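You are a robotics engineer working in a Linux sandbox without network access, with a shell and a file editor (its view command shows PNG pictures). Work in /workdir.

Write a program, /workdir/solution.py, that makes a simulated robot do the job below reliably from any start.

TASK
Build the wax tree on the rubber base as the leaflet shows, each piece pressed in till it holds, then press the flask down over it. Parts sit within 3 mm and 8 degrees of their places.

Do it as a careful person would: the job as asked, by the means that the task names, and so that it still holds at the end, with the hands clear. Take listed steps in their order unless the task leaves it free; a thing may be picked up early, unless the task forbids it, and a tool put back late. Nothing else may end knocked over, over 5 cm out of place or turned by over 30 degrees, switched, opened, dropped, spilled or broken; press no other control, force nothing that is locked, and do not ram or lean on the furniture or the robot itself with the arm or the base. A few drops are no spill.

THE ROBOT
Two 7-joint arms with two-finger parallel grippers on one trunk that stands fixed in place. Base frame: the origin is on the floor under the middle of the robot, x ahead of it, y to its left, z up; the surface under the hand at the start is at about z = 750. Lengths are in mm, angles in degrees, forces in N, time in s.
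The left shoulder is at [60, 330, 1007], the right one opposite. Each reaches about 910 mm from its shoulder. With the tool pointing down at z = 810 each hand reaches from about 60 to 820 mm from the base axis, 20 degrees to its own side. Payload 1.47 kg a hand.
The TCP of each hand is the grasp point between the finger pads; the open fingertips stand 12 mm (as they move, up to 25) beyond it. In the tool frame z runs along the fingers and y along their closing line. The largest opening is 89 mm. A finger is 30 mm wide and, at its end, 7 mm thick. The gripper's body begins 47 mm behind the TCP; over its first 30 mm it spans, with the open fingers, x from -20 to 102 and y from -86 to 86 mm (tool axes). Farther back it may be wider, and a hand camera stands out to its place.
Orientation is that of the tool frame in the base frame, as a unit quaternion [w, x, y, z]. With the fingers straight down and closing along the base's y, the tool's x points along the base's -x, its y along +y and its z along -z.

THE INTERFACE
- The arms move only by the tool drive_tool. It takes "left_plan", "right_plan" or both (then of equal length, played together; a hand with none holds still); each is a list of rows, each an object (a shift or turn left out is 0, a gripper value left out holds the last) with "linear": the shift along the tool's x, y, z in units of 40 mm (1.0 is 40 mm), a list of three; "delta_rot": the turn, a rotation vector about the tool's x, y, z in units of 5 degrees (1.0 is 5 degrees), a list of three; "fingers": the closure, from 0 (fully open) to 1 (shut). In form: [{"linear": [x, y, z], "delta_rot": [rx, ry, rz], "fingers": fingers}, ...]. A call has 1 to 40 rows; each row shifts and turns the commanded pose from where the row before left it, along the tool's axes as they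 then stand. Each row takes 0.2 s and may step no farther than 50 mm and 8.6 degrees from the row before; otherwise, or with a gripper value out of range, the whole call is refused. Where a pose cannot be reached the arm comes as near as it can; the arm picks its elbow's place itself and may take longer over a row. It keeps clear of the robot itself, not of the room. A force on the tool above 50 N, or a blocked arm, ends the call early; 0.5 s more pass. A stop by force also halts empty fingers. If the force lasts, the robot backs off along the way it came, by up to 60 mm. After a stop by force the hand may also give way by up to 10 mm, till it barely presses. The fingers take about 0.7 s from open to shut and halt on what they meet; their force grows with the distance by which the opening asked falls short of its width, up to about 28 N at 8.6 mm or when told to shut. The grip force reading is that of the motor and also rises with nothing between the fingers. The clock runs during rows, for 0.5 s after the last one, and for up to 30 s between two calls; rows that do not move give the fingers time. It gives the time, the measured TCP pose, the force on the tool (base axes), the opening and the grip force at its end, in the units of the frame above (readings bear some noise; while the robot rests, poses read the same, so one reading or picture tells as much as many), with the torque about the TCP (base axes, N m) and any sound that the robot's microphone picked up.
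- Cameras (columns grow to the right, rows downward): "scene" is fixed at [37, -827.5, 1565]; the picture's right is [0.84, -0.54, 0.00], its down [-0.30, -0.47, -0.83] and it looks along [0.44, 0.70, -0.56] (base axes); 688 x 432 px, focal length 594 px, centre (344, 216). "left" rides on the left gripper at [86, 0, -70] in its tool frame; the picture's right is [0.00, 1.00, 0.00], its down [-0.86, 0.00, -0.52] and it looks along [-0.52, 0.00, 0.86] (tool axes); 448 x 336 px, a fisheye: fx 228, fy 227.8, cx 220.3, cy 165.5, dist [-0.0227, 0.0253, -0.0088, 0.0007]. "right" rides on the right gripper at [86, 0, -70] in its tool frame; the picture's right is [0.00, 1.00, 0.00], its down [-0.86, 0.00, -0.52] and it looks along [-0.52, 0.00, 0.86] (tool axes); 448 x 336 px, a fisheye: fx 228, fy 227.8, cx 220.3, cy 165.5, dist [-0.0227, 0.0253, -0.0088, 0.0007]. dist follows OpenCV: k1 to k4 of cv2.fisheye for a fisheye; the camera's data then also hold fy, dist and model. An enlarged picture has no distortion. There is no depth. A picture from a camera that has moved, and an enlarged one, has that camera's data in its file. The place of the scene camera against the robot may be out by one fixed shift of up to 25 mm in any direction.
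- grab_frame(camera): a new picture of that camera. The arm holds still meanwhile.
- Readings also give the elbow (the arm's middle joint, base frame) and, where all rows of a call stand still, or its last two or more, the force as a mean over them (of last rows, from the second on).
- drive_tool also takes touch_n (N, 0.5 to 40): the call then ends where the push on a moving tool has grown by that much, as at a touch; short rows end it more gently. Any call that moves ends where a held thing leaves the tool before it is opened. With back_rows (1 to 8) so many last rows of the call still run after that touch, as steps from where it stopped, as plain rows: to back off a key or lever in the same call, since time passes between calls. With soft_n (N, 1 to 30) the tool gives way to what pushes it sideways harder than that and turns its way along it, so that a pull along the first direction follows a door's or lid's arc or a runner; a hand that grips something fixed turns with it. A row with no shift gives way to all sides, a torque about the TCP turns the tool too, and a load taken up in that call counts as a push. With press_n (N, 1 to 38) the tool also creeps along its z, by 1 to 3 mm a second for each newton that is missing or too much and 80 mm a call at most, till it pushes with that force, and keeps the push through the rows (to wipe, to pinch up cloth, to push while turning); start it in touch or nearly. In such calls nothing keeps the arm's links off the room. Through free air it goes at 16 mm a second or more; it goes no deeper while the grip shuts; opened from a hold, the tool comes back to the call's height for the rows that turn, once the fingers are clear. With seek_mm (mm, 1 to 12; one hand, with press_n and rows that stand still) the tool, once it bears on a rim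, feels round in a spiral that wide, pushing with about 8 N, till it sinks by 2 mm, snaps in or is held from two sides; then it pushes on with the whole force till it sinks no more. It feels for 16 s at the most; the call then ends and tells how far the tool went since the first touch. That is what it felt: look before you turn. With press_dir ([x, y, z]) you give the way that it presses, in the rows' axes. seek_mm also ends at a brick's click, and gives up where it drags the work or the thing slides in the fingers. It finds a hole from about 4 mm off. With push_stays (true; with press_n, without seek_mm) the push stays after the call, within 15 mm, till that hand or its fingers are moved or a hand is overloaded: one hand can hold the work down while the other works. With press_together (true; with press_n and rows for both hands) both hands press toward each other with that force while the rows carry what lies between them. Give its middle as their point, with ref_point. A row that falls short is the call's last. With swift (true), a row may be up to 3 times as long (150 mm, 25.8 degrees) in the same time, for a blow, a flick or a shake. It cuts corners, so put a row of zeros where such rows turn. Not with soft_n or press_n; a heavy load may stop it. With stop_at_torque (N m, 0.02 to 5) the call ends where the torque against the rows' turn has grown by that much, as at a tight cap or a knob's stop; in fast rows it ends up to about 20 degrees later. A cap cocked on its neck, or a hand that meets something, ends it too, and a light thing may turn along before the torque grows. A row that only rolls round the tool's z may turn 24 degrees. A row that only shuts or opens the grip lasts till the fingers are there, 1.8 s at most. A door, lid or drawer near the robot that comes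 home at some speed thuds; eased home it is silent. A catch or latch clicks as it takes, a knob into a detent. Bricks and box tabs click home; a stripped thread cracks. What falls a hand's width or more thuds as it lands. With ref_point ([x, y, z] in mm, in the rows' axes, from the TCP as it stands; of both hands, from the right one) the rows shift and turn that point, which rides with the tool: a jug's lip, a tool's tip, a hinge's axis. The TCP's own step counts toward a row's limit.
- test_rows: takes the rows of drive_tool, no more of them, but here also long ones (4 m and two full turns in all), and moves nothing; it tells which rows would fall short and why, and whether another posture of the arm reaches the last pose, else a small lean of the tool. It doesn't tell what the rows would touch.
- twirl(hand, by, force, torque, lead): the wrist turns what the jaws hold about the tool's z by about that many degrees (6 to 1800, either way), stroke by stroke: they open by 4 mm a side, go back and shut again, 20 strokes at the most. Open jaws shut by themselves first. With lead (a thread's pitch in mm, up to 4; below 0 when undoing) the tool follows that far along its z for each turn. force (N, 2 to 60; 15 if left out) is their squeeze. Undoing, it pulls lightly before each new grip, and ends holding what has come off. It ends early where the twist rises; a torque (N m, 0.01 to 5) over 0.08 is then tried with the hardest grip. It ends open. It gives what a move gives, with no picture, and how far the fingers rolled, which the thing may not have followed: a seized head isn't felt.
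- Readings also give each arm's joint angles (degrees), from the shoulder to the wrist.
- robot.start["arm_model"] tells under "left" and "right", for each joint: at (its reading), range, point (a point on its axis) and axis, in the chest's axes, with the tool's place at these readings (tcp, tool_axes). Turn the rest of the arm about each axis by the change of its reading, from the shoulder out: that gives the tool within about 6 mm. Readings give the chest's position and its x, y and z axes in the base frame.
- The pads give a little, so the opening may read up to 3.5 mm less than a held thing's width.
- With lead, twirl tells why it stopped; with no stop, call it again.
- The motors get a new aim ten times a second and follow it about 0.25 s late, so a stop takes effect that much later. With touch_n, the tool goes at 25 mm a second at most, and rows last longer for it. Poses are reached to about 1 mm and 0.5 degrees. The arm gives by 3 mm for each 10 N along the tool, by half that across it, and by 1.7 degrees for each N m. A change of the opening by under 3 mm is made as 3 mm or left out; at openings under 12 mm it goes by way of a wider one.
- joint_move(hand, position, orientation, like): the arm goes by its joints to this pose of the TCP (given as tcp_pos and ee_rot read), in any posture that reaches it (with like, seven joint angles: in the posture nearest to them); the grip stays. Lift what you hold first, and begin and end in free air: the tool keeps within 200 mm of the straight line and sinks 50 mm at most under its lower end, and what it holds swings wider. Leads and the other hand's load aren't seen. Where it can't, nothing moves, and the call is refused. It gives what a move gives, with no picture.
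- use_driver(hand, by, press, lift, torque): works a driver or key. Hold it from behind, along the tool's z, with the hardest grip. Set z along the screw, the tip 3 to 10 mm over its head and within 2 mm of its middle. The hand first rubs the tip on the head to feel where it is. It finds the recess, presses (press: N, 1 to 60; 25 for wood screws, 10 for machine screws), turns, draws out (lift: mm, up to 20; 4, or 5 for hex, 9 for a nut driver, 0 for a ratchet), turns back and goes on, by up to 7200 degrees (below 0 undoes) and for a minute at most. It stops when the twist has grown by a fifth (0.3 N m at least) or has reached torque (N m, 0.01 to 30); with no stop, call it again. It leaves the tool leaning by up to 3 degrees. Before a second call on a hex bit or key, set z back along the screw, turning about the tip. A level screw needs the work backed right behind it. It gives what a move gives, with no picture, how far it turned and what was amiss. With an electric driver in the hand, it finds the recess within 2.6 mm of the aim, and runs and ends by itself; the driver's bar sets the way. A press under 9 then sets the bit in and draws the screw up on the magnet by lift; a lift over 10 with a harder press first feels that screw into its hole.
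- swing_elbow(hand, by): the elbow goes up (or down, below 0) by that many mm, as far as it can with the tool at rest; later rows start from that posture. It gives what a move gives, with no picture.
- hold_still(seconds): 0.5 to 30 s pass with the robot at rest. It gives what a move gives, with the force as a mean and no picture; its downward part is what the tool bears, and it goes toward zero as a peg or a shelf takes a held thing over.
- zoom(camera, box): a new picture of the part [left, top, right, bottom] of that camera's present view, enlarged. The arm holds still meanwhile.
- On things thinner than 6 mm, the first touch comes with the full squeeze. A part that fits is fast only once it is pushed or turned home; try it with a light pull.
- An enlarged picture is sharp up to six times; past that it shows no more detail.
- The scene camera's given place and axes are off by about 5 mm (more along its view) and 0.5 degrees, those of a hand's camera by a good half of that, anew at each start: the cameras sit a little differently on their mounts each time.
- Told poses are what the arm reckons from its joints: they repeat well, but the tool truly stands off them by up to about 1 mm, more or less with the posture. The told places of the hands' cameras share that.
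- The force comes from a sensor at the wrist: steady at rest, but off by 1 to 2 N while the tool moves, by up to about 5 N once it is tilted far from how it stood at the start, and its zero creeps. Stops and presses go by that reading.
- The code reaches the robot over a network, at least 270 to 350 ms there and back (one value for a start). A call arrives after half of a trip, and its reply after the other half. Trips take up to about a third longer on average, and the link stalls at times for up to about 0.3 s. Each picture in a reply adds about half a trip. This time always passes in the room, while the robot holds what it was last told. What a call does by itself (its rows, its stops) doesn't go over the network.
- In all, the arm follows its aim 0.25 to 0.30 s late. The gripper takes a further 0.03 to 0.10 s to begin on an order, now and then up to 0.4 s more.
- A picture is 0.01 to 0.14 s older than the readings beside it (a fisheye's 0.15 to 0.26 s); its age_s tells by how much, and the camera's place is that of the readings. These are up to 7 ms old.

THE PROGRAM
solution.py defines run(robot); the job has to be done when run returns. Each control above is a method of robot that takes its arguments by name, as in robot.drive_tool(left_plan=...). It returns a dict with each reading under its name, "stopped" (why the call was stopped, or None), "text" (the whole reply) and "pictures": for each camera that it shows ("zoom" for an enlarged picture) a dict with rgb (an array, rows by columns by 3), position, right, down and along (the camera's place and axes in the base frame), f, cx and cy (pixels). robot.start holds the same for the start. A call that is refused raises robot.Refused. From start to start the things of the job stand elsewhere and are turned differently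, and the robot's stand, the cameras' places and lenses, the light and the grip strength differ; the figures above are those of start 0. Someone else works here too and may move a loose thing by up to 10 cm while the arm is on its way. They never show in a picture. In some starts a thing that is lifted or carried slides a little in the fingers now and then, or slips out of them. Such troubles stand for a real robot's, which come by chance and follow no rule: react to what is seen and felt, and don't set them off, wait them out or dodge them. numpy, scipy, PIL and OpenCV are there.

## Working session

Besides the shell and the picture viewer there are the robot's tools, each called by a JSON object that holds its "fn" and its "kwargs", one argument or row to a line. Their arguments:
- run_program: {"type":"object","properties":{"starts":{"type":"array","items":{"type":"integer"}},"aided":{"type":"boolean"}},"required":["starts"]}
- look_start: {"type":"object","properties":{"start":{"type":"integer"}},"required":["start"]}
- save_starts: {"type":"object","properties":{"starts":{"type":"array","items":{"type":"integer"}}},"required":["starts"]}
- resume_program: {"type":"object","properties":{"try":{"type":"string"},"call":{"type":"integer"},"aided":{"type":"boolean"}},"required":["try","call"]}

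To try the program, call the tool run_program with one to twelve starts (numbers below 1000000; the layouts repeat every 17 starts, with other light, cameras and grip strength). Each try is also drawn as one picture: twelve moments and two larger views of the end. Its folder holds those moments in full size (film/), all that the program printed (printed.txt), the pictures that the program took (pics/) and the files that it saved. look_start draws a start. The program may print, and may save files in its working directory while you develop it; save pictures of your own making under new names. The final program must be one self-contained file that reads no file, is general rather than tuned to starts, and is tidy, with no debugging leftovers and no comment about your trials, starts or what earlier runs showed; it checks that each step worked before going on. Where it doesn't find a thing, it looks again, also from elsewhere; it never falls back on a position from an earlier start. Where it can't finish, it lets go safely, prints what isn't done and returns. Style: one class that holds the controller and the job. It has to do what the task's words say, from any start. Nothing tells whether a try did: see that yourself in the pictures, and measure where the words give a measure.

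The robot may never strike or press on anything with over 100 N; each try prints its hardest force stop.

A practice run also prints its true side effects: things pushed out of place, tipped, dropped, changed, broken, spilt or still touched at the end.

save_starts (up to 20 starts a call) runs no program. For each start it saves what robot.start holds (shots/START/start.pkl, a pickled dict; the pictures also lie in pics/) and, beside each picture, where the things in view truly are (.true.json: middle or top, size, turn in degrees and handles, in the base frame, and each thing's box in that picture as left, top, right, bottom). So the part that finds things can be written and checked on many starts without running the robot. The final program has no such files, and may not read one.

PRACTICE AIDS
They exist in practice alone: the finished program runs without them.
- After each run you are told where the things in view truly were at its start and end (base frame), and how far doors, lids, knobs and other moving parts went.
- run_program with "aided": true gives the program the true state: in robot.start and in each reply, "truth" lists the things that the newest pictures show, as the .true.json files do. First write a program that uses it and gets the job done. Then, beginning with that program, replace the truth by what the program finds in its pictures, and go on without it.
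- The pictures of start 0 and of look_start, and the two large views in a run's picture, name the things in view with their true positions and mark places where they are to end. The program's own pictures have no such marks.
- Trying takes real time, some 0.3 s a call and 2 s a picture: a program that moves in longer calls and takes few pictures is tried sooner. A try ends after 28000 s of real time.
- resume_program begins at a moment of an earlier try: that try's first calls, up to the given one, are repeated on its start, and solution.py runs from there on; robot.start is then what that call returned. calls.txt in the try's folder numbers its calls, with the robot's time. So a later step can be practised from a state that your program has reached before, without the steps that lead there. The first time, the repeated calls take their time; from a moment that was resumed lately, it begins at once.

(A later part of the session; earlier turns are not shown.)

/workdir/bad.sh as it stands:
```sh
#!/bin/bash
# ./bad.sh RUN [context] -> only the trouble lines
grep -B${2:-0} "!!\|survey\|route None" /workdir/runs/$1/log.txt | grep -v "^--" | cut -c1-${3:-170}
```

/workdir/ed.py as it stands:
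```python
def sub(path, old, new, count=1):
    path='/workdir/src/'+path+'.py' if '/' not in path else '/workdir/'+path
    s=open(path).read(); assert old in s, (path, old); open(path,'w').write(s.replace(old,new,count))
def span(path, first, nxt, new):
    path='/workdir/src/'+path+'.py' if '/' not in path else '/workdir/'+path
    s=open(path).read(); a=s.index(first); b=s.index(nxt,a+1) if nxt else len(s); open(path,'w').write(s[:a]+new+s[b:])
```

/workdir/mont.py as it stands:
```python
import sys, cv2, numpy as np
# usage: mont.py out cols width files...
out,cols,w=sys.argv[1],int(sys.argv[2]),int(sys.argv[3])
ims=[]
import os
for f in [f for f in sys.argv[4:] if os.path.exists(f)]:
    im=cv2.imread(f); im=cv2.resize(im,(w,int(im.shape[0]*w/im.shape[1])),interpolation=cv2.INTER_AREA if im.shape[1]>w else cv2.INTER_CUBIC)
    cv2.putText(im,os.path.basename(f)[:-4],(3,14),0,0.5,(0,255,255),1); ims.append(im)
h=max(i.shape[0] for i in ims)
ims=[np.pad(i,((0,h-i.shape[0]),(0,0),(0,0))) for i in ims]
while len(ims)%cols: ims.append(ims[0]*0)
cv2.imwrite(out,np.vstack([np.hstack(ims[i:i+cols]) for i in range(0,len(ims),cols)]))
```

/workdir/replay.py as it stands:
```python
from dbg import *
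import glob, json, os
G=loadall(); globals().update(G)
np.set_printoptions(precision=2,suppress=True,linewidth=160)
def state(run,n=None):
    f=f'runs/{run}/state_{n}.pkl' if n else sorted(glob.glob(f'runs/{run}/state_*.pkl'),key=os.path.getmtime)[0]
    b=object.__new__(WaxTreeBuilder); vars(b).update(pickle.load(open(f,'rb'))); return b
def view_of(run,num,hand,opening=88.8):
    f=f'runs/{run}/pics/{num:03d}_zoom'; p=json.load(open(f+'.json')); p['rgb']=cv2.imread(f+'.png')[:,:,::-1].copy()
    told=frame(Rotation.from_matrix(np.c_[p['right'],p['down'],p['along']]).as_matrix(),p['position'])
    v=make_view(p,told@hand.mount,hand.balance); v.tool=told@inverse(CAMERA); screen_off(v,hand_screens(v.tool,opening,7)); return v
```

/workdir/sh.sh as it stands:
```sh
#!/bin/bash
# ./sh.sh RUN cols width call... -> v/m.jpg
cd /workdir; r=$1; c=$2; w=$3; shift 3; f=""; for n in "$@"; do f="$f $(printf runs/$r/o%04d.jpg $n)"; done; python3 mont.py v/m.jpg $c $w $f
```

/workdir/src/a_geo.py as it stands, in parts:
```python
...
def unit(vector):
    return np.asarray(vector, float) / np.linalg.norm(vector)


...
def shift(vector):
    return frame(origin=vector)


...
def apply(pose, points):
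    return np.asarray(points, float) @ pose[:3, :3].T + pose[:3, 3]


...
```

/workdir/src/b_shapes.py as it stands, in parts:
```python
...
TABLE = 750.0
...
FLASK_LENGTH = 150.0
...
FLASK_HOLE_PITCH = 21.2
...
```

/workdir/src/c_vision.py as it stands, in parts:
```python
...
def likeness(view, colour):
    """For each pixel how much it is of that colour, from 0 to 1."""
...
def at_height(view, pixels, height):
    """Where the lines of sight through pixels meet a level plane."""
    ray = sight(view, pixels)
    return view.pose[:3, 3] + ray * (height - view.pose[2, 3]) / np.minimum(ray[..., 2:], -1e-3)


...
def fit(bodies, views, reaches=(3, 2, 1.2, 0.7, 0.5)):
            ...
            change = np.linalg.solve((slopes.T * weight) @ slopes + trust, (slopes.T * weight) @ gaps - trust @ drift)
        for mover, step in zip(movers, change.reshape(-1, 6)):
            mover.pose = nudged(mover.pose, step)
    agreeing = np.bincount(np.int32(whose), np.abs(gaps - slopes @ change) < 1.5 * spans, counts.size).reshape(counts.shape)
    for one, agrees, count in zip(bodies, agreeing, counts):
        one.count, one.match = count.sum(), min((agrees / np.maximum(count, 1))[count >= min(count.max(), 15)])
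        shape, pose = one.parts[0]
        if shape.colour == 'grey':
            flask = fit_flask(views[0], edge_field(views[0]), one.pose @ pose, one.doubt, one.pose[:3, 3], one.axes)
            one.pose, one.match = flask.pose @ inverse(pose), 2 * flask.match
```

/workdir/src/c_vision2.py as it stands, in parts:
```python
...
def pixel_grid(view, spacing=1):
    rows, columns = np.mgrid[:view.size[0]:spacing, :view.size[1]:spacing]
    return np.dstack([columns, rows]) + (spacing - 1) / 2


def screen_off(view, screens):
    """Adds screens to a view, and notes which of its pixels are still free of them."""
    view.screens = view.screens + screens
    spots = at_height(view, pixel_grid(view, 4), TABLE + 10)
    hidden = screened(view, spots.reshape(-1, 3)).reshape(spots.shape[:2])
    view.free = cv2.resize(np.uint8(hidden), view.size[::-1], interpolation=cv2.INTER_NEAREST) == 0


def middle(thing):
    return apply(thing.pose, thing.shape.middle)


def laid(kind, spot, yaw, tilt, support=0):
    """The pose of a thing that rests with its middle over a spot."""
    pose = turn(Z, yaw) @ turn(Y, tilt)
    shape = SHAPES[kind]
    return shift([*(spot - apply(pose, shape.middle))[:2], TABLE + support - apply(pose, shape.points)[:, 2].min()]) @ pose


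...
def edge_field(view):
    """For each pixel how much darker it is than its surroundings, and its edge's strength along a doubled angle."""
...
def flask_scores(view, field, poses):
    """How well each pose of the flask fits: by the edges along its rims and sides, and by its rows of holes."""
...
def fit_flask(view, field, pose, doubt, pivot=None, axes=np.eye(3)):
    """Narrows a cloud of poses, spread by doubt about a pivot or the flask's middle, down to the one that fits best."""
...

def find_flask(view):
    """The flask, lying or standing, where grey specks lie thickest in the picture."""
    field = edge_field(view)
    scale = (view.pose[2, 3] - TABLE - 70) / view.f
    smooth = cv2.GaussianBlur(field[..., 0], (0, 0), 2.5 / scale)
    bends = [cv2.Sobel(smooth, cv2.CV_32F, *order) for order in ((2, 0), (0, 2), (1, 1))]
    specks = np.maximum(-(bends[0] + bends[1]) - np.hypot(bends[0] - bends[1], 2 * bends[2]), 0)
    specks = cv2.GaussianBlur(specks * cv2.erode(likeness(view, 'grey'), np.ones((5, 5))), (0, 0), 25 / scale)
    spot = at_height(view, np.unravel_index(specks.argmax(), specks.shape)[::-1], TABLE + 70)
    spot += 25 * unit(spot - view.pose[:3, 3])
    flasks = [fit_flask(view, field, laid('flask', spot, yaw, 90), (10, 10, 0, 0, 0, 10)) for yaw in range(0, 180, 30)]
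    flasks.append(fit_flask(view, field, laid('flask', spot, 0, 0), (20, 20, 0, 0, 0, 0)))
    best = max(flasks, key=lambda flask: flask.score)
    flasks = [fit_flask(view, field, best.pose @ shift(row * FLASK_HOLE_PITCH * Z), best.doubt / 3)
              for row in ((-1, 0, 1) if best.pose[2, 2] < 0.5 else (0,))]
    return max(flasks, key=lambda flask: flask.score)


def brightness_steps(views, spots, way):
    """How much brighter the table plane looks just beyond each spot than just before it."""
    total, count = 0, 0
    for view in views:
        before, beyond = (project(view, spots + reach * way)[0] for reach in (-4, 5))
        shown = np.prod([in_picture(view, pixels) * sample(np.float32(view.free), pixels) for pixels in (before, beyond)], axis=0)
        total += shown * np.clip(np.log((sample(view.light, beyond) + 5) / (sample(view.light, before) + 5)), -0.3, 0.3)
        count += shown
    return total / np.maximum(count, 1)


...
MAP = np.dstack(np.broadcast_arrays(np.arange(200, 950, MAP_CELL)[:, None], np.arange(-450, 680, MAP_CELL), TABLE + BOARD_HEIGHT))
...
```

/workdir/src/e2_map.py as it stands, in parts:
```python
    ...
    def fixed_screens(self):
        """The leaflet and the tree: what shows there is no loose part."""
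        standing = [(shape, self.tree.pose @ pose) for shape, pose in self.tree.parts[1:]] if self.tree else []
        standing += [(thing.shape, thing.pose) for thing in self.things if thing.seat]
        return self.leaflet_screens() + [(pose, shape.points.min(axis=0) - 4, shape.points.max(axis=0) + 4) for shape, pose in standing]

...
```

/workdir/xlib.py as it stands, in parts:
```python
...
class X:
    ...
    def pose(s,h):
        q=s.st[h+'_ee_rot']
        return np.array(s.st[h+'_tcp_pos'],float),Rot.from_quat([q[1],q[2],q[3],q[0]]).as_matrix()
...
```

View /workdir/v/m.jpg

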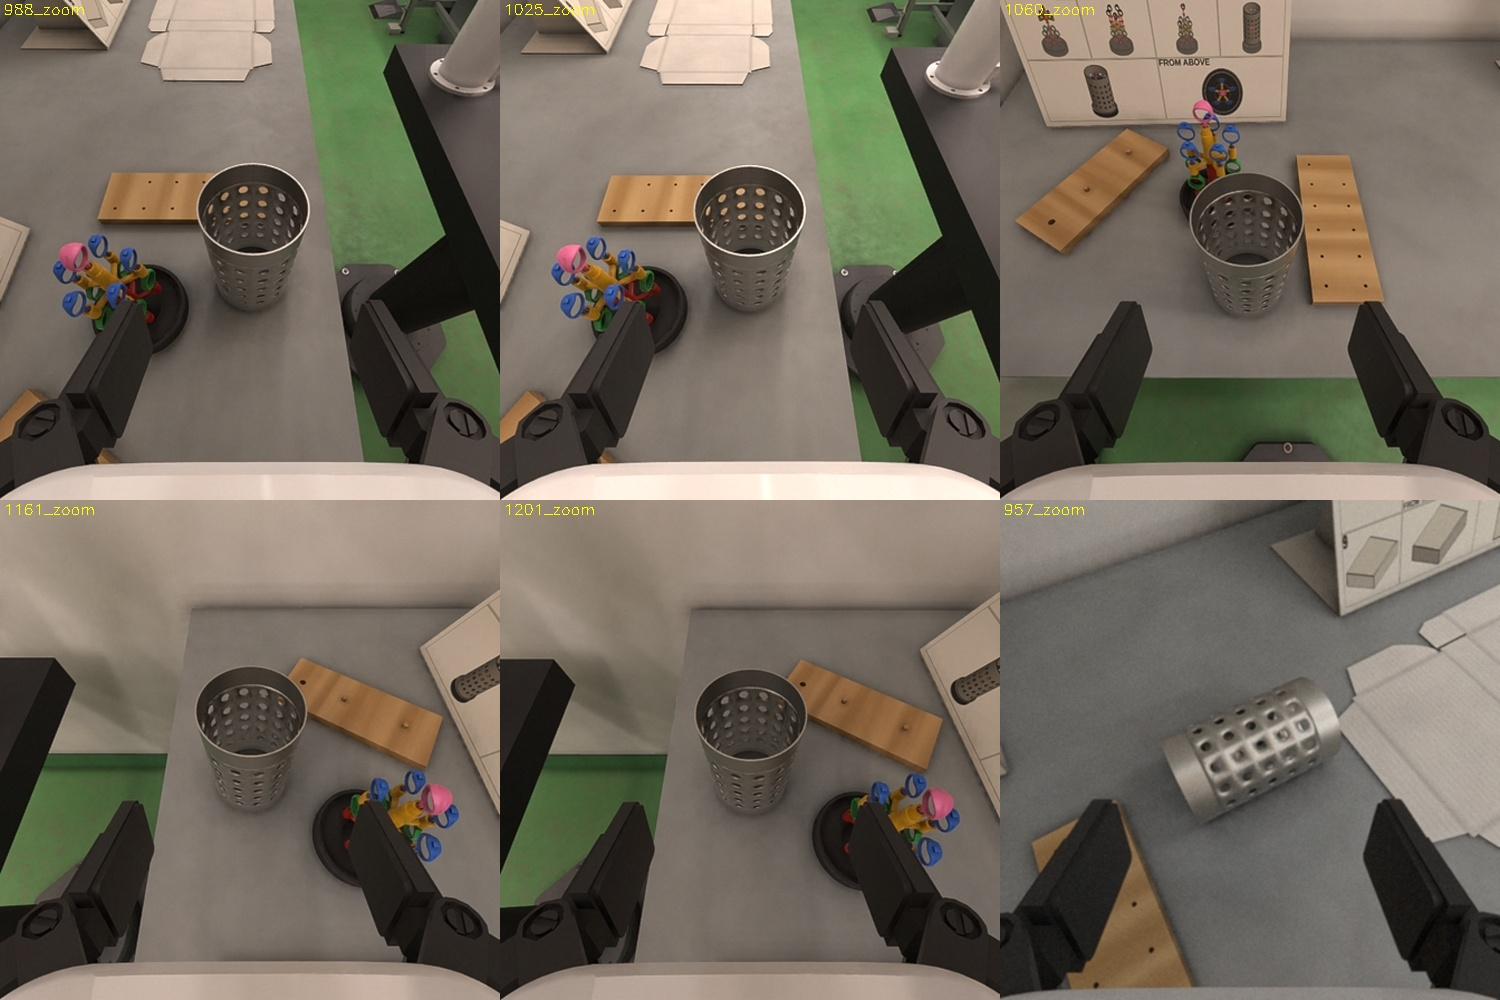

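```bash
cd /workdir && export OMP_NUM_THREADS=1 OPENBLAS_NUM_THREADS=1; sed -i 's/opening,7)/opening,6)/' replay.py; cat > t_fl.py <<'E'
from replay import *
import time
b=state('025_start18',916)
orig=G['fit_flask']
def ff(view,field,pose,doubt,*a,**k):
    r=orig(view,field,pose,doubt,*a,**k); print('    from',apply(pose,75*Z).round(),'up %.1f'%pose[2,2],'->',middle(r).round(),'edges %.2f score %.2f'%(r.match,r.score)); return r
G['fit_flask']=ff
for num,truth in ((988,(494,121)),(1060,(494,121)),(1161,(497,240))):
    v=view_of('025_start18',num,b.hands[0]); screen_off(v,b.fixed_screens()); print(num,truth); f=find_flask(v)
    ff(v,edge_field(v),laid('flask',np.array([*truth,825.]),0,0),(4,4,0,0,0,0))
E
python3 t_fl.py
```

```text
988 (494, 121)
    from [  86. -480.  794.] up 0.0 -> [ 115. -451.  794.] edges 0.23 score 0.14
    from [  86. -480.  794.] up 0.0 -> [  62. -495.  795.] edges 0.27 score 0.13
    from [  86. -480.  794.] up 0.0 -> [  62. -495.  794.] edges 0.27 score 0.13
    from [  86. -480.  794.] up 0.0 -> [ 110. -478.  795.] edges 0.18 score 0.08
    from [  86. -480.  794.] up 0.0 -> [ 114. -470.  794.] edges 0.28 score 0.14
    from [  86. -480.  794.] up 0.0 -> [ 116. -467.  794.] edges 0.29 score 0.15
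    from [  86. -480.  825.] up 1.0 -> [  74. -479.  825.] edges 0.17 score 0.12
    from [ 134. -479.  794.] up -0.0 -> [ 134. -475.  794.] edges 0.05 score 0.08
    from [ 116. -467.  794.] up -0.0 -> [ 116. -467.  795.] edges 0.30 score 0.15
    from [  98. -456.  794.] up -0.0 -> [  96. -457.  794.] edges 0.10 score 0.11
    from [494. 121. 825.] up 1.0 -> [493. 119. 825.] edges 0.78 score 0.47
1060 (494, 121)
    from [533. 112. 794.] up 0.0 -> [525. 100. 795.] edges 0.27 score 0.23
    from [533. 112. 794.] up 0.0 -> [515. 109. 795.] edges 0.22 score 0.21
    from [533. 112. 794.] up 0.0 -> [531. 116. 794.] edges 0.16 score 0.17
    from [533. 112. 794.] up 0.0 -> [543. 141. 794.] edges 0.23 score 0.23
    from [533. 112. 794.] up 0.0 -> [523. 126. 794.] edges 0.16 score 0.20
    from [533. 112. 794.] up 0.0 -> [526. 100. 795.] edges 0.27 score 0.23
    from [533. 112. 825.] up 1.0 -> [494. 121. 825.] edges 0.62 score 0.43
    from [494. 121. 825.] up 1.0 -> [494. 121. 825.] edges 0.62 score 0.43
    from [494. 121. 825.] up 1.0 -> [494. 121. 825.] edges 0.62 score 0.43
1161 (497, 240)
    from [488. 299. 794.] up 0.0 -> [492. 301. 794.] edges 0.13 score 0.17
    from [488. 299. 794.] up 0.0 -> [477. 285. 794.] edges 0.27 score 0.19
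    from [488. 299. 794.] up 0.0 -> [485. 274. 795.] edges 0.27 score 0.21
    from [488. 299. 794.] up 0.0 -> [486. 288. 794.] edges 0.22 score 0.26
    from [488. 299. 794.] up 0.0 -> [486. 288. 794.] edges 0.21 score 0.26
    from [488. 299. 794.] up 0.0 -> [484. 302. 795.] edges 0.32 score 0.18
    from [488. 299. 825.] up 1.0 -> [478. 326. 825.] edges 0.23 score 0.28
    from [478. 326. 825.] up 1.0 -> [478. 326. 825.] edges 0.24 score 0.29
    from [497. 240. 825.] up 1.0 -> [497. 241. 825.] edges 0.71 score 0.49
```

```bash
cd /workdir && export OMP_NUM_THREADS=1 OPENBLAS_NUM_THREADS=1; python3 - <<'E'
from ed import *
span('c_vision2','def find_flask','def brightness_steps','''def find_flask(view):
    """The flask: lying where grey specks are thickest in the picture, or standing where it fits best."""
    field = edge_field(view)
    scale = (view.pose[2, 3] - TABLE - 70) / view.f
    spots = at_height(view, pixel_grid(view), TABLE + FLASK_LENGTH / 2)
    over_table = np.all((spots > MAP[0, 0] + 100 * X) & (spots < MAP[-1, -1] + 100 * Z), axis=2)
    smooth = cv2.GaussianBlur(field[..., 0], (0, 0), 2.5 / scale)
    bends = [cv2.Sobel(smooth, cv2.CV_32F, *order) for order in ((2, 0), (0, 2), (1, 1))]
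    specks = np.maximum(-(bends[0] + bends[1]) - np.hypot(bends[0] - bends[1], 2 * bends[2]), 0)
    specks = cv2.GaussianBlur(specks * cv2.erode(likeness(view, 'grey'), np.ones((5, 5))), (0, 0), 25 / scale) * over_table
    spot = spots.reshape(-1, 3)[specks.argmax()]
    spot = spot + 25 * unit(spot - view.pose[:3, 3])
    best = max((fit_flask(view, field, laid('flask', spot, yaw, 90), (10, 10, 0, 0, 0, 10)) for yaw in range(0, 180, 30)),
               key=lambda flask: flask.score)
    flasks = [fit_flask(view, field, best.pose @ shift(row * FLASK_HOLE_PITCH * Z), best.doubt / 3) for row in (-1, 0, 1)]
    standing = np.array([shift([x, y, TABLE]) for x, y, _ in [spot, *spots[::8, ::8][over_table[::8, ::8]]]])
    merit = np.prod(flask_scores(view, cv2.GaussianBlur(field, (0, 0), 3), standing), axis=0)
    flasks += [fit_flask(view, field, pose, (6, 6, 0, 0, 0, 0)) for pose in standing[np.argsort(-merit)[:3]]]
    return max(flasks, key=lambda flask: flask.score)


''')
E
cat > t_fl.py <<'E'
from replay import *
import time
b=state('025_start18',916)
for num,truth in ((988,(494,121)),(1025,(494,121)),(1060,(494,121)),(1161,(497,240)),(1201,(497,240))):
    v=view_of('025_start18',num,b.hands[0]); screen_off(v,b.fixed_screens()); t=time.time(); f=find_flask(v); print(num,truth,middle(f).round(),'%.2f %.2f %.1fs'%(f.match,f.score,time.time()-t))
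E
python3 t_fl.py; grep -n "^def \|^class" src/c_vision.py | tail -3;  awk -F'[][ ]' '$2>=160 && $2<=330' runs/025_start17/log.txt | cut -c1-170 | head -120
```

```text
988 (494, 121) [493. 119. 825.] 0.78 0.47 2.5s
1025 (494, 121) [492. 119. 825.] 0.74 0.43 2.6s
1060 (494, 121) [494. 121. 825.] 0.62 0.43 2.5s
1161 (497, 240) [497. 241. 825.] 0.71 0.49 2.4s
1201 (497, 240) [497. 241. 825.] 0.70 0.47 2.4s
147:def body(parts, pose, doubt, axes=np.eye(3)):
152:def narrowing(reach):
157:def fit(bodies, views, reaches=(3, 2, 1.2, 0.7, 0.5)):
[161 284]   fit sight_up | m0.68 n988 -0.4 0.1 -0.0 0.0 -0.0 -0.1 | m0.61 n244 0.4 0.0 -0.0 -0.0 -0.3 0.1
[164 286]   fit sight_up | m0.69 n955 -0.0 -0.0 0.1 0.0 -0.0 -0.1 | m0.59 n285 -0.2 -0.0 0.3 -0.1 0.1 0.1
[166 293]   lower False l [478.1 161.4 840.9] o6.0 F[-1.   0.9  4. ] tip[27.7 -0.4 45.1] (2s)
[168 293]   fit sight_up | m0.62 n873 0.5 0.2 -0.3 0.0 0.1 -0.9 | m0.48 n249 -0.1 -0.0 -0.4 -0.1 -0.4 0.2
[168 293]   guess m0.24 [ 4.7 -0.   2.9  0.1 16.5 -0.1]
[168 293]   guess m0.34 [ 3.7 -0.   1.4 -0.7  6.7 -0.1]
[168 293]   guess m0.38 [ 7.3  0.  -1.  -0.9 -2.4  0.2]
[168 293]   guess m0.09 [  3.   -0.2  -2.2   0.3 -11.7   1.7]
[168 293]   guess m0.29 [-0.8 -0.   3.5  0.2 10.7 -0.1]
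[168 293]   guess m0.59 [  4.2  -0.    2.1  -0.2 -11.   -0.3]
[168 293]   guess m0.55 [-0.1  0.1 -0.6 -1.  -1.5 -0.6]
[168 293]   guess m0.04 [-0.1  0.  -9.2 -0.8 11.1 -0.2]
[168 293]   guess m0.63 [ -2.7  -0.   10.   -0.2 -11.2  -0.3]
[168 293]   guess m0.57 [ -2.7  -0.    2.   -0.2 -11.1  -0.3]
[168 293]   guess m0.22 [  0.1  -0.    3.8   0.7 -24.6   0.2]
[168 293]   guess m0.24 [-2.4 -0.  -4.4  0.7  1.6  0.2]
[168 293]   sits !! False l [478.  161.9 840. ] o6.0 F[-1.   0.9  4. ] tip[27.  -0.7 51.2] (0s)
[168 293]  insert !! False l [478.  161.9 840. ] o6.0 F[-1.   0.9  4. ] (20s)
[170 299]   fit examine | m0.71 n211 -0.2 0.0 0.4 0.1 0.4 -0.0
[170 299]  lift True l [478.1 162.3 863.3] o6.0 F[-0.3  0.2  0.1] (3s)
[173 306] move !! False l [477.8 162.1 863.6] o6.0 F[-0.3  0.   0. ] (32s)
[177 313]   fit examine | m0.69 n215 -0.2 0.0 0.4 0.1 1.9 -0.0
[179 318]    touch row 6 
[179 318]   lower True l [586.4 109.5 795.1] o6.0 F[-0.2  0.1  0.5] tip[138.5 -38.4   7.3] (1s)
[181 321]  set_down True l [586.2 104.7 824.9] o12.7 F[-0.3  0.1 -0.1] (6s)
[181 321] recover None l [586.2 104.7 824.9] o12.7 F[-0.3  0.1 -0.1] (6s)
[181 321] === part 3 band
[186 328] locate  band [603.2 102.4 753. ] tilt 90 s0.86 m0.96 (3s)
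[186 328] route  band seat 3 grasps left room 3.7 3.7 ease 6 z[-0.7 -0.7 -0.1] take[ 24  38   0  95  -3  47 -61] put[  -6   64    2   70   45  120 -147] (4s)
[191 341]   fit sight_thing | m0.92 n315 -1.8 -1.4 -1.3 -2.0 -1.2 -0.5
[193 345]   fit sight_thing | m0.00 n295 0.0 0.0 0.0 0.0 0.0 0.0
[193 345]  pick !! False l [601.3  88.  790.8] o27.6 F[-0.3 -0.1  0. ] (4s)
[193 345] move !! False l [601.3  88.  790.8] o27.6 F[-0.3 -0.1  0. ] (4s)
[193 345] recover None l [601.3  88.  790.8] o27.6 F[-0.3 -0.1  0. ] (0s)
[193 345] === part 3 band
[198 353] locate  band [434.   22.7 771.9] tilt 0 s0.93 m1.00 (3s)
[198 353] route  band home 3 grasps left room 3.5 1.3 ease 25 z[-0.  0. -1.] take[ 39  17   0 124   0  37 -51] put[ 21   7   0 131   0  41 -71] (2s)
[203 362]   fit sight_thing | m0.98 n173 -0.1 0.1 -2.0 -1.8 1.4 1.5
[205 366]   fit sight_thing | m0.98 n235 0.6 -0.1 -0.3 -1.1 -0.5 -1.3
[207 369]  pick True l [435.1  24.7 801.9] o6.0 F[0.6 0.  0.8] (4s)
[209 372]   fit examine | m0.88 n238 -0.5 0.0 -1.1 0.1 -2.4 0.0
[209 372]  lift True l [434.7  23.7 825.9] o6.0 F[-0.3  0.   0.3] (2s)
[212 379]   fit tree_stays | m0.65 n429 0.9 -0.5 0.0 0.0 -0.0 -0.8
[215 387]   watch None watching eye [ 203.3 -203.4  120. ] (3s)
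[217 387]   fit sight_up | m0.73 n927 -0.9 0.1 -0.3 0.0 -0.1 -0.2 | m0.52 n210 -0.7 0.0 -0.0 -0.1 -2.4 0.1
[217 387]   guess m0.00 [ 0.4  0.   0.9 -0.   1.8 -0. ]
[217 387]   guess m0.18 [ 3.  -0.2  2.1  0.2  6.9 -0.2]
[217 387]   guess m0.50 [ 6.2 -0.   0.  -0.5 -2.4  0.2]
[217 387]   guess m0.51 [ 6.1 -0.  -7.9 -0.4 -2.3  0.2]
[217 387]   guess m0.19 [ 2.7 -0.   4.7 -0.2  7.3  0.1]
[217 387]   guess m0.50 [-0.7 -0.   8.  -0.5 -2.7  0.3]
[217 387]   guess m0.51 [-0.7 -0.   0.  -0.5 -2.7  0.3]
[217 387]   guess m0.50 [-0.8 -0.  -8.  -0.4 -2.5  0.2]
[217 387]   guess m0.16 [ 0.1 -0.   5.4 -0.  -3.4 -0. ]
[217 387]   guess m0.19 [-2.3 -0.   0.6 -0.3 -3.1  0.1]
[217 387]   guess m0.51 [-7.6 -0.   0.  -0.4 -2.8  0.3]
[217 387]   guess m0.22 [ -1.5  -0.2  -3.    0.3 -19.8   0.8]
[220 393]   fit sight_up | m0.68 n981 -0.1 0.1 0.1 0.0 -0.0 0.0 | m0.58 n265 -0.1 0.1 -0.4 -0.2 0.2 0.0
[223 395]   fit sight_up | m0.66 n978 -0.1 0.2 -0.0 0.0 -0.0 -0.1 | m0.53 n274 0.3 0.0 0.2 -0.2 -0.3 -0.1
[223 395]   guess m0.30 [ 8.  -0.   0.8 -0.5 16.2 -0.3]
[223 395]   guess m0.38 [ 6.2 -0.1  0.4  1.4  4.6  0.5]
[223 395]   guess m0.63 [ 7.2  0.   0.1 -1.  -1.  -0.7]
[223 395]   guess m0.58 [ 7.2 -0.  -7.9 -1.2 -1.  -0.5]
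[223 395]   guess m0.37 [ 2.9 -0.   3.3 -0.2  6.8 -0.3]
[223 395]   guess m0.67 [ 0.8  0.1  7.3 -0.3 -2.3 -1.1]
[223 395]   guess m0.51 [ 0.3 -0.1  0.1 -1.5 -1.2 -0.3]
[223 395]   guess m0.53 [ 0.2 -0.  -8.  -1.5 -1.  -0.5]
[223 395]   guess m0.33 [ 2.1  0.1  4.7 -0.9 -8.8  0.6]
[223 395]   guess m0.56 [-3.2  0.1  3.8 -0.1 -8.7 -1.1]
[223 395]   guess m0.59 [-6.6  0.1  0.1 -0.7 -1.3 -0.9]
[223 395]   guess m0.20 [ -0.   -0.2  -3.3   0.5 -18.    1.4]
[225 405]    touch row 17
[225 405]   lower True l [477.7 162.2 842. ] o6.0 F[-0.6  0.6  1.9] tip[27.2 -1.1 46.6] (2s)
[227 405]   fit sight_up | m0.65 n883 -0.1 -0.4 -0.2 0.0 0.1 -1.0 | m0.62 n245 -0.8 0.0 0.9 -0.1 0.2 -0.1
[227 405]   sits True l [477.9 162.6 841.7] o6.0 F[-0.6  0.6  1.9] tip[27.5 -0.5 45.6] (0s)
[227 405]  insert True l [477.9 162.6 841.7] o6.0 F[-0.6  0.6  1.9] (28s)
[228 409]    heard: snap 16 [('heard', 'snap')]
[228 409]   push True l [479.5 162.1 838.9] o6.0 F[-1.9  1.7 15.9] tip[29.3 -0.8 42.8] (2s)
[228 409]  press True l [479.5 162.1 838.9] o6.0 F[-1.9  1.7 15.9] (2s)
[231 413]  fit sight_thing | m0.70 n486 0.3 0.1 -0.0 0.0 -0.0 -0.7 | m0.85 n146 0.4 0.1 -0.1 0.7 -0.8 -0.6
[231 413] move True l [477.1 160.8 860. ] o12.7 F[-0.4  0.2  0.1] (38s)
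[231 413] === part 4 band
[239 429] locate  band [595.4  23.8 771.9] tilt 0 s0.91 m1.00 (5s)
[239 429] route  band home 4 grasps left room 3.5 5.0 ease 25 z[ 0.  0. -1.] take[ 29  38   0  90   0  51 118] put[ 18   2   0 136   0  40 102] (2s)
[244 438]   fit sight_thing | m0.88 n225 -1.2 0.3 -3.3 2.0 0.1 1.6
[246 441]   fit sight_thing | m0.71 n223 0.1 -0.1 -0.3 0.5 -0.3 -0.3
[248 445]  pick True l [593.5  28.  801. ] o6.0 F[-0.2  0.   0.3] (5s)
[250 447]   fit examine | m0.53 n231 0.3 -0.1 -0.6 -0.0 0.4 -0.0
[250 447]   guess m0.29 [ 9.   0.  -1.1 -0.2 13.8 -0. ]
[250 447]   guess m0.33 [ 8.3  0.1 -5.3 -0.8  7.7 -0.2]
[250 447]   guess m0.66 [ 11.6   0.   -5.7   0.  -10.4   0.2]
[250 447]   guess m0.47 [  5.6  -0.3  -6.3  -0.8 -10.3   0.4]
[250 447]   guess m0.31 [ 3.8 -0.  -1.4 -0.2  9.4  0. ]
[250 447]   guess m0.65 [  6.8   0.   -0.4  -0.  -13.    0. ]
[250 447]   guess m0.68 [  5.6   0.   -7.1   0.  -10.3   0.2]
[250 447]   guess m0.35 [ 5.4  0.1 -4.8  0.3 -0.5 -0.5]
[250 447]   guess m0.64 [  1.4   0.    5.7  -0.1 -13.6   0.1]
[250 447]   guess m0.64 [  0.3   0.   -1.1   0.  -11.2   0.2]
[250 447]   guess m0.42 [ 3.4  0.  -1.8  0.  -0.7  0.1]
[250 447]   guess m0.44 [ 1.5  0.  -7.2  0.1 -5.1  0.2]
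[250 447]  lift True l [594.   28.1 826.2] o6.0 F[-0.3  0.1  0.1] (4s)
[253 457]   fit tree_stays | m0.80 n496 -1.7 -2.4 0.0 -0.0 -0.0 -1.5
[256 466]   watch None watching eye [-277.9  -74.9  121.3] (4s)
[258 466]   fit sight_up | m0.77 n1096 0.6 -0.3 -0.1 -0.0 0.0 1.8 | m0.33 n165 0.2 -0.0 1.7 -0.0 -7.0 -0.1
[258 466]   guess m0.10 [-0.7 -0.   0.4  0.  -0.6 -0. ]
[258 466]   guess m0.26 [ 0.3 -0.2  1.1  0.3 -2.4 -0.2]
[258 466]   guess m0.83 [ 2.   0.2  7.8 -0.6  8.2 -0.6]
[258 466]   guess m0.83 [ 2.   0.2 -0.1 -0.6  8.3 -0.6]
[258 466]   guess m0.24 [-0.2 -0.1  0.2  0.4 -0.2  0.1]
[258 466]   guess m0.82 [-4.9  0.2 15.8 -0.5  8.2 -0.7]
[258 466]   guess m0.82 [-4.9  0.2  7.8 -0.6  8.1 -0.6]
[258 466]   guess m0.84 [-4.9  0.2 -0.1 -0.5  8.3 -0.6]
[258 466]   guess m0.00 [2.7 0.2 3.5 0.  9.9 0.4]
[258 466]   guess m0.84 [-11.8   0.2  15.7  -0.5   8.1  -0.6]
[258 466]   guess m0.21 [ -3.7  -0.   -1.9  -0.  -15.5  -0. ]
[258 466]   guess m0.12 [ -4.8   0.1   8.7  -0.1 -30.1  -0.1]
[258 466]  insert !! False l [461.1 193.3 859.8] o6.0 F[-0.2  0.3  0.5] (20s)
[260 472]   fit examine | m0.87 n263 0.7 0.0 -0.9 -0.0 -0.1 -0.0
[260 472]  lift True l [461.  193.2 884.9] o6.0 F[-0.4  0.1  0.4] (3s)
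[266 486]   fit tree_stays | m0.70 n500 2.1 2.4 -0.0 0.0 -0.0 -0.8
```

```bash
cd /workdir && ./sh.sh 025_start17 4 480 167 168 193 191 246 250 257 258
```

```text
(no output)
```

View /workdir/v/m.jpg

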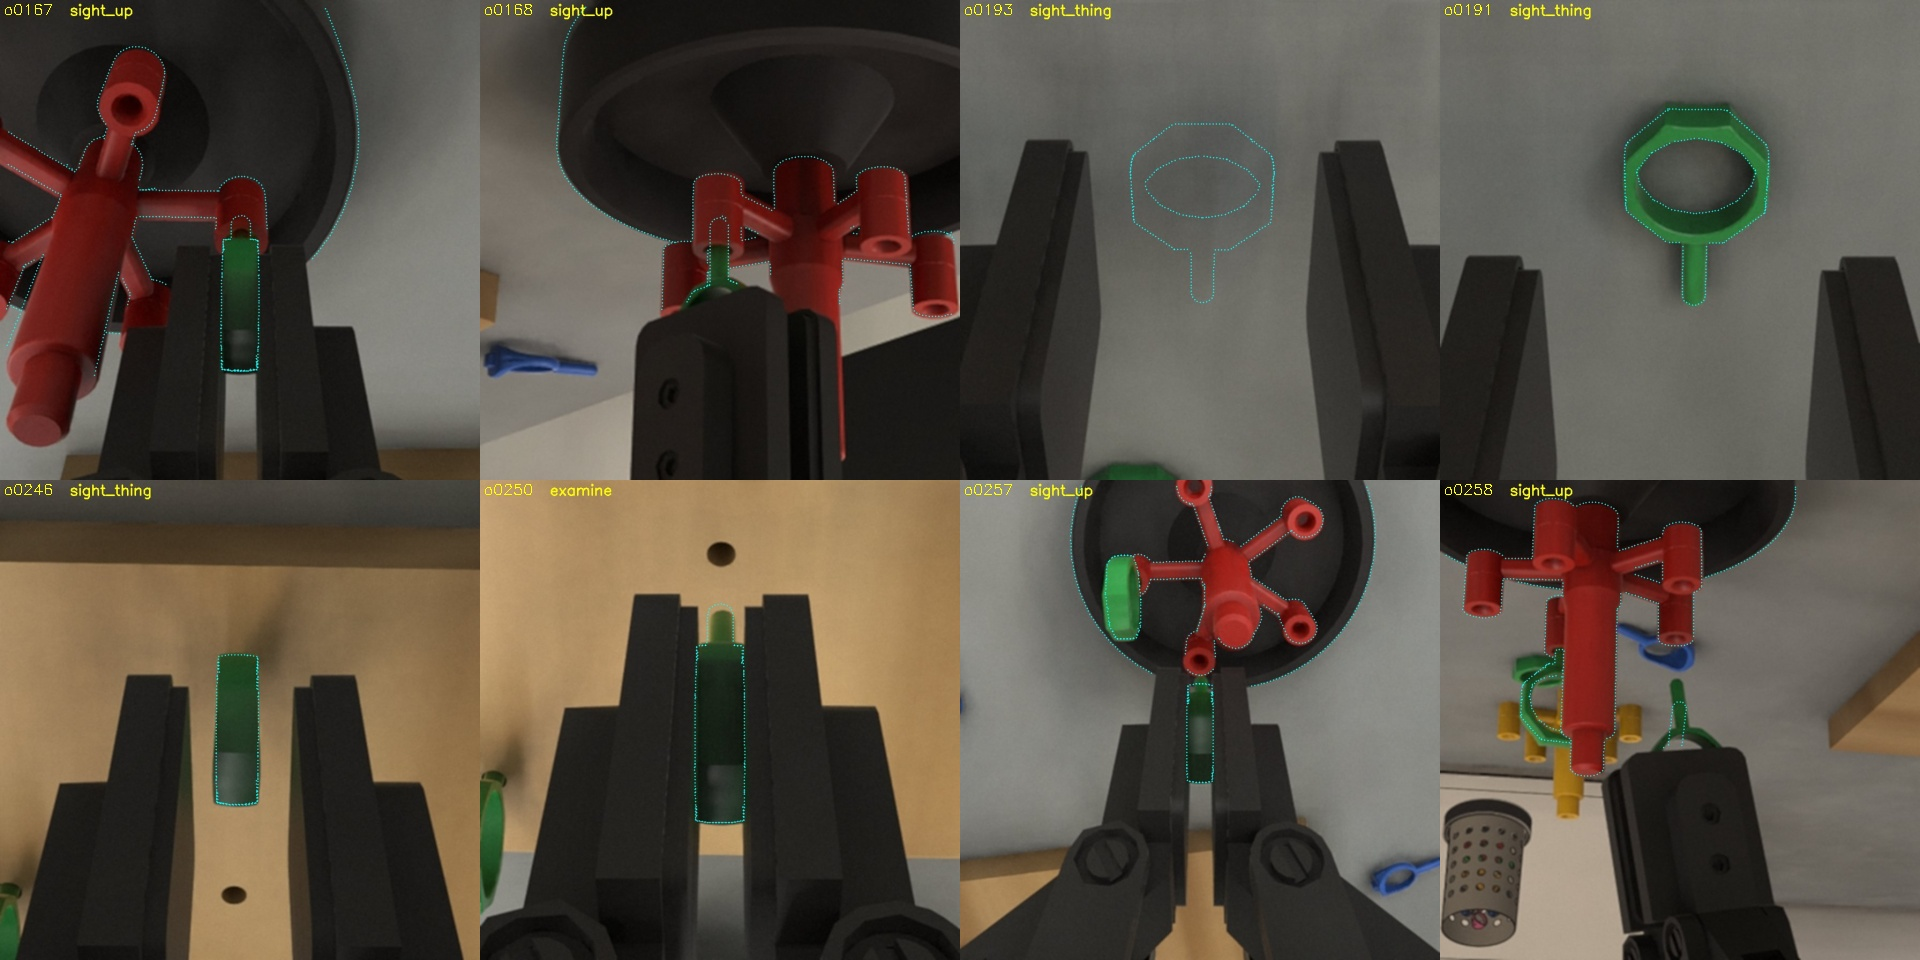

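```bash
cd /workdir && awk -F'[][ ]' '$2>=260 && $2<=660' runs/025_start17/log.txt | grep -v "guess\|REFUSED\|touch row\|lift True" | cut -c1-150 | awk -F'[][ ]' '($2>=266 && $2<=317) || ($2>=600 && $2<=660)' | head -70; echo; ./bad.sh 025_start19 | head -40; echo; ./bad.sh 025_start22 | head -40
```

```text
[266 486]   fit tree_stays | m0.70 n500 2.1 2.4 -0.0 0.0 -0.0 -0.8
[269 496]   watch None watching eye [-249.3 -144.8  120.1] (5s)
[271 496]   fit sight_up | m0.79 n1073 -0.8 -0.2 -0.3 -0.0 -0.1 0.5 | m0.46 n247 0.0 -0.0 -0.0 0.0 -0.3 -0.0
[274 502]   fit sight_up | m0.74 n1257 0.2 -0.0 -0.4 -0.1 -0.1 0.1 | m0.47 n288 0.3 0.1 0.0 0.1 -1.6 0.1
[277 509]   fit sight_up | m0.71 n1216 -0.3 0.2 -0.2 -0.1 -0.1 0.1 | m0.42 n274 0.1 0.1 -0.0 0.1 1.0 0.1
[280 516]   fit sight_up | m0.64 n1214 -0.1 -0.2 -0.2 -0.1 -0.1 -0.0 | m0.34 n288 0.0 0.0 0.0 -0.1 0.5 -0.1
[283 522]   fit sight_up | m0.68 n1246 0.0 0.1 -0.2 -0.1 -0.1 0.0 | m0.35 n275 -0.1 0.0 0.1 -0.1 0.1 -0.1
[283 522]  insert !! False l [462.5 195.9 850.3] o6.0 F[-0.3  0.2  0.2] (65s)
[285 530]   fit examine | m0.59 n209 0.2 0.0 -0.3 0.0 -0.4 0.0
[291 544]   fit tree_stays | m0.79 n494 -1.5 -1.7 0.1 -0.0 0.0 -1.7
[294 553]   watch None watching eye [-277.   -75.4  120.1] (4s)
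[296 553]   fit sight_up | m0.79 n1103 0.5 -0.4 -0.0 -0.0 0.0 1.8 | m0.38 n152 0.8 0.1 1.2 0.1 -3.2 0.0
[296 553]  insert !! False l [461.9 195.2 861. ] o6.0 F[-0.4  0.2  0.2] (16s)
[298 559]   fit examine | m0.80 n239 0.6 0.0 -0.8 -0.0 0.1 0.0
[304 574]   fit tree_stays | m0.68 n498 2.1 2.1 -0.0 0.0 -0.0 -0.5
[307 583]   watch None watching eye [-249.5 -143.7  119.4] (5s)
[309 583]   fit sight_up | m0.78 n1013 -0.9 -0.2 -0.2 -0.0 -0.0 0.2 | m0.53 n219 -0.1 -0.0 -0.0 -0.1 -0.3 -0.1
[312 590]   fit sight_up | m0.73 n1234 0.1 -0.0 -0.5 -0.1 -0.1 0.2 | m0.45 n272 0.3 0.0 0.2 -0.1 -0.2 -0.1
[315 596]   fit sight_up | m0.71 n1244 -0.2 0.3 -0.2 -0.1 -0.1 0.1 | m0.38 n263 0.1 0.1 -0.0 -0.1 0.5 -0.1
[315 596]  insert !! False l [462.9 195.  850.7] o6.0 F[-0.2  0.1  0.4] (50s)
[317 604]   fit examine | m0.57 n160 -0.1 -0.0 -0.0 0.0 -1.4 0.0
[317 604] move !! False l [463.5 195.1 875.9] o6.0 F[-0.4  0.2  0.2] (183s)
[602 1154]   fit sight_up | m0.67 n1575 -0.0 -0.2 0.1 0.0 -0.1 -0.0 | m0.64 n244 -0.0 -0.0 0.2 -0.2 0.9 -0.0
[605 1158]   fit sight_up | m0.68 n1521 -0.0 0.1 -0.1 0.1 -0.2 0.1 | m0.57 n264 -0.2 -0.0 0.2 -0.1 0.6 0.0
[607 1165]   lower False l [429.2 154.1 841.2] o6.0 F[-1.3  0.1  4.8] tip[-21.  -17.8  45.4] (2s)
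[609 1165]   fit sight_up | m0.56 n1440 -0.6 0.5 0.1 0.1 -0.2 2.8 | m0.48 n232 0.8 0.1 -0.7 0.0 -1.3 0.1
[609 1165]   sits !! False l [429.3 154.2 840.5] o6.0 F[-1.3  0.1  4.8] tip[-21.  -13.5  57.6] (0s)
[609 1165]  insert !! False l [429.3 154.2 840.5] o6.0 F[-1.3  0.1  4.8] (28s)
[611 1172]   fit examine | m0.54 n216 -0.3 -0.0 0.6 0.0 1.0 -0.1
[617 1184]   fit tree_stays | m0.84 n675 0.4 -0.3 0.1 0.0 0.0 -0.2
[620 1193]   watch None watching eye [-277.8  -75.2  119.8] (3s)
[622 1193]   fit sight_up | m0.76 n1590 -0.6 -0.1 -0.0 0.1 0.1 0.1 | m0.20 n142 -0.2 -0.0 0.1 0.0 -0.5 0.0
[625 1200]   fit sight_up | m0.68 n1758 0.3 -0.4 0.0 0.1 -0.0 0.1 | m0.55 n258 -0.7 0.0 -0.0 -0.1 1.2 0.1
[628 1203]   fit sight_up | m0.67 n1789 -0.1 0.2 -0.1 0.1 -0.1 0.0 | m0.54 n294 -0.2 0.0 0.3 -0.1 0.8 0.0
[630 1215]   lower False l [429.2 154.  841.1] o6.0 F[-1.7  0.1  4.9] tip[-21.7 -17.2  44.5] (2s)
[632 1215]   fit sight_up | m0.61 n1635 -0.4 0.4 -0.2 0.2 -0.0 1.3 | m0.56 n237 0.6 0.0 -0.3 -0.1 0.8 0.1
[632 1215]   sits True l [429.5 153.9 840.5] o6.0 F[-1.7  0.1  4.9] tip[-21.4 -16.   44.2] (0s)
[632 1215]  insert True l [429.5 153.9 840.5] o6.0 F[-1.7  0.1  4.9] (33s)
[633 1219]    heard: snap 16 [('heard', 'snap')]
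[633 1219]   push True l [430.  151.9 839.2] o6.0 F[-6.4  0.5 16.7] tip[-20.6 -18.   42.9] (2s)
[633 1219]  press True l [430.  151.9 839.2] o6.0 F[-6.4  0.5 16.7] (2s)
[636 1223]  fit sight_thing | m0.79 n832 0.7 -0.3 0.1 0.1 -0.1 2.5 | m0.75 n159 0.5 -0.5 0.1 0.5 0.9 0.4
[636 1223] move True l [430.2 155.5 860.9] o12.7 F[-0.3 -0.2  0.4] (82s)
[636 1223] === part 8 yellow tier
[644 1238] locate  yellow tier [667.4 199.4 773.3] tilt 0 s0.85 m1.00 (5s)
[644 1238] route  yellow tier home 8 grasps left room 4.9 6.0 ease 25 z[ 0.  0. -1.] take[  12   40    0   88    0   50 -120] put[ 22  -1   0 134   0 
[649 1250]   fit sight_thing | m0.95 n510 -2.5 0.4 -1.4 0.3 0.7 0.2
[651 1253]   fit sight_thing | m0.94 n434 0.8 0.4 -1.6 0.1 -0.1 0.0
[653 1257]  pick True l [665.3 200.1 797.4] o12.7 F[-0.3  0.1  0.4] (5s)
[655 1259]   fit examine | m0.92 n425 -2.1 0.1 1.2 -0.6 -0.5 0.3
[656 1261]   !! stopped drive_tool stopped in row 6 (left hand): the held thing left the tool; the commanded pose is now the measured one
[656 1261]   heard: thud  [('heard', 'thud')]
[656 1261]  insert !! False l [627.3 207.9 977.4] o0.0 F[-0.7  0.1 -0.7] (1s)
[658 1264]   fit examine | m0.00 n423 0.0 0.0 0.0 0.0 0.0 0.0
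[658 1264]  lift !! False l [ 627.1  206.7 1002.2] o0.0 F[-0.6 -0.1  0.2] (1s)
[658 1264] move !! False l [ 627.1  206.7 1002.2] o0.0 F[-0.6 -0.1  0.2] (9s)
[660 1267] recover None l [ 627.7  207.7 1033. ] o16.8 F[-0.3  0.1  0.4] (1s)
[660 1267] === part 8 yellow tier

[38 54] survey None missing 0 wall 638 front 782 (52s)
[297 527]   sits !! False l [724.4 260.7 841.6] o6.0 F[0.  0.  1.6] tip[-21.7  19.7  58.3] (0s)
[297 527]  insert !! False l [724.4 260.7 841.6] o6.0 F[0.  0.  1.6] (45s)
[316 572]  insert !! False l [725.5 260.2 849.9] o6.0 F[ 0.3 -0.3  0.2] (41s)
[338 621]  insert !! False l [726.4 256.9 845.4] o6.0 F[ 0.  -0.7  0.2] (52s)
[351 648]  insert !! False l [723.2 263.2 861.7] o6.0 F[ 0.5 -0.5  0.4] (28s)
[353 657] move !! False l [722.7 263.  886.7] o6.0 F[ 0.4 -0.6  0. ] (201s)
[354 660]   !! REFUSED joint_move it found no way there; nothing moved
[355 661]   !! REFUSED joint_move it found no way there; nothing moved
[355 661]   !! REFUSED joint_move it found no way there; nothing moved
[355 661]   !! REFUSED joint_move it found no way there; nothing moved
[355 661]  set_down !! False l [ 589.7  101.8 1010.3] o6.0 F[1.  0.  0.3] (3s)
[355 661]   !! REFUSED joint_move it found no way there; nothing moved
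[355 661]   !! REFUSED joint_move it found no way there; nothing moved
[355 661]   !! REFUSED joint_move it found no way there; nothing moved
[355 661]   !! REFUSED joint_move it found no way there; nothing moved
[355 661]  set_down !! False l [ 589.7  101.8 1010.3] o6.0 F[1.  0.  0.3] (1s)
[355 661]   !! REFUSED joint_move it found no way there; nothing moved
[355 661]   !! REFUSED joint_move it found no way there; nothing moved
[355 661]   !! REFUSED joint_move it found no way there; nothing moved
[355 661]   !! REFUSED joint_move it found no way there; nothing moved
[355 661]  set_down !! False l [ 589.7  101.8 1010.3] o6.0 F[1.  0.  0.3] (1s)
[358 670]  !! REFUSED joint_move it found no way there; nothing moved
[384 716]  insert !! False l [722.6 262.6 868.4] o4.8 F[ 0.5 -0.4  0.2] (20s)
[409 770]  insert !! False l [714.2 280.2 855.9] o4.8 F[ 0.8 -0.5 -0.2] (73s)
[414 786] move !! False l [714.3 280.9 880.9] o4.8 F[ 0.5 -0.4 -0.1] (111s)
[447 860]  insert !! False l [722.9 265.4 846.9] o6.0 F[ 0.6 -0.1  0.9] (31s)
[470 907]   sits !! False l [725.2 258.6 841.2] o6.0 F[0.2 0.1 2.4] tip[-21.9  14.8  51.2] (0s)
[470 907]  insert !! False l [725.2 258.6 841.2] o6.0 F[0.2 0.1 2.4] (38s)
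[486 941]  insert !! False l [724.6 263.8 848.1] o6.0 F[1. 0. 0.] (27s)
[505 980]  insert !! False l [722.8 262.  849.1] o6.0 F[0.5 0.2 0.3] (27s)
[507 987] move !! False l [723.3 262.  873.9] o6.0 F[0.8 0.  0.5] (163s)
[508 990]   !! REFUSED joint_move it found no way there; nothing moved
[509 994]   !! REFUSED joint_move it found no way there; nothing moved
[509 994]   !! REFUSED joint_move it found no way there; nothing moved
[509 994]   !! REFUSED joint_move it found no way there; nothing moved
[509 994]  set_down !! False l [560.8  76.8 998.8] o6.0 F[ 0.6 -0.4  0. ] (5s)
[509 994]   !! REFUSED joint_move it found no way there; nothing moved
[577 1112]  pick !! False l [ 605.3 -114.9  795.6] o0.0 F[0.9 0.2 0. ] (6s)
[577 1112] move !! False l [ 605.3 -114.9  795.6] o0.0 F[0.9 0.2 0. ] (6s)

[38 56] survey None missing 0 wall 586 front 758 (62s)
[59 112]   !! REFUSED joint_move it found no way there; nothing moved
[59 112]   !! REFUSED joint_move it found no way there; nothing moved
[60 114]   !! REFUSED joint_move it found no way there; nothing moved
[173 304]   sits !! False l [716.8 176.4 840.6] o5.9 F[-0.9  0.   3.9] tip[26.8 -9.5 44.8] (0s)
[173 304]  insert !! False l [716.8 176.4 840.6] o5.9 F[-0.9  0.   3.9] (26s)
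[186 334]  insert !! False l [716.8 189.1 867.3] o5.9 F[0.  0.  0.3] (14s)
[215 382]   sits !! False l [715.7 178.3 847.6] o5.9 F[-1.   0.2  1.8] tip[26.5  0.3 52.7] (0s)
[215 382]  insert !! False l [715.7 178.3 847.6] o5.9 F[-1.   0.2  1.8] (26s)
[241 428]   sits !! False l [716.5 183.1 840.7] o5.9 F[ 0.1 -0.1  3.9] tip[27.2  0.6 51. ] (0s)
[241 428]  insert !! False l [716.5 183.1 840.7] o5.9 F[ 0.1 -0.1  3.9] (37s)
[243 435] move !! False l [716.  183.3 862.6] o5.9 F[ 0.   0.2 -0.3] (130s)
[353 635]  pick !! False l [496.4 282.4 796. ] o0.0 F[-0.2 -0.2  0.7] (5s)
[353 635] move !! False l [496.4 282.4 796. ] o0.0 F[-0.2 -0.2  0.7] (5s)
[451 813]  pick !! False l [497.2 274.6 796.5] o0.0 F[-0.1 -0.1  0. ] (5s)
[451 813] move !! False l [497.2 274.6 796.5] o0.0 F[-0.1 -0.1  0. ] (5s)
[467 840]  pick !! False l [496.9 277.  795.3] o0.0 F[-0.3 -0.1  0.8] (5s)
[467 840] move !! False l [496.9 277.  795.3] o0.0 F[-0.3 -0.1  0.8] (5s)
[604 1104]  pick !! False l [718.3 181.9 927.6] o16.5 F[ 0.3 -0.3  0.1] (8s)
[604 1104] move !! False l [718.3 181.9 927.6] o16.5 F[ 0.3 -0.3  0.1] (8s)
[613 1123]  pick !! False l [717.9 182.6 928. ] o16.5 F[ 0.1 -0.1  0.1] (6s)
[613 1123] move !! False l [717.9 182.6 928. ] o16.5 F[ 0.1 -0.1  0.1] (6s)
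[622 1138]  pick !! False l [718.1 177.1 927.3] o16.5 F[-0.2 -0.3  0. ] (5s)
[622 1138] move !! False l [718.1 177.1 927.3] o16.5 F[-0.2 -0.3  0. ] (5s)
[622 1138] !! ERROR snags
```

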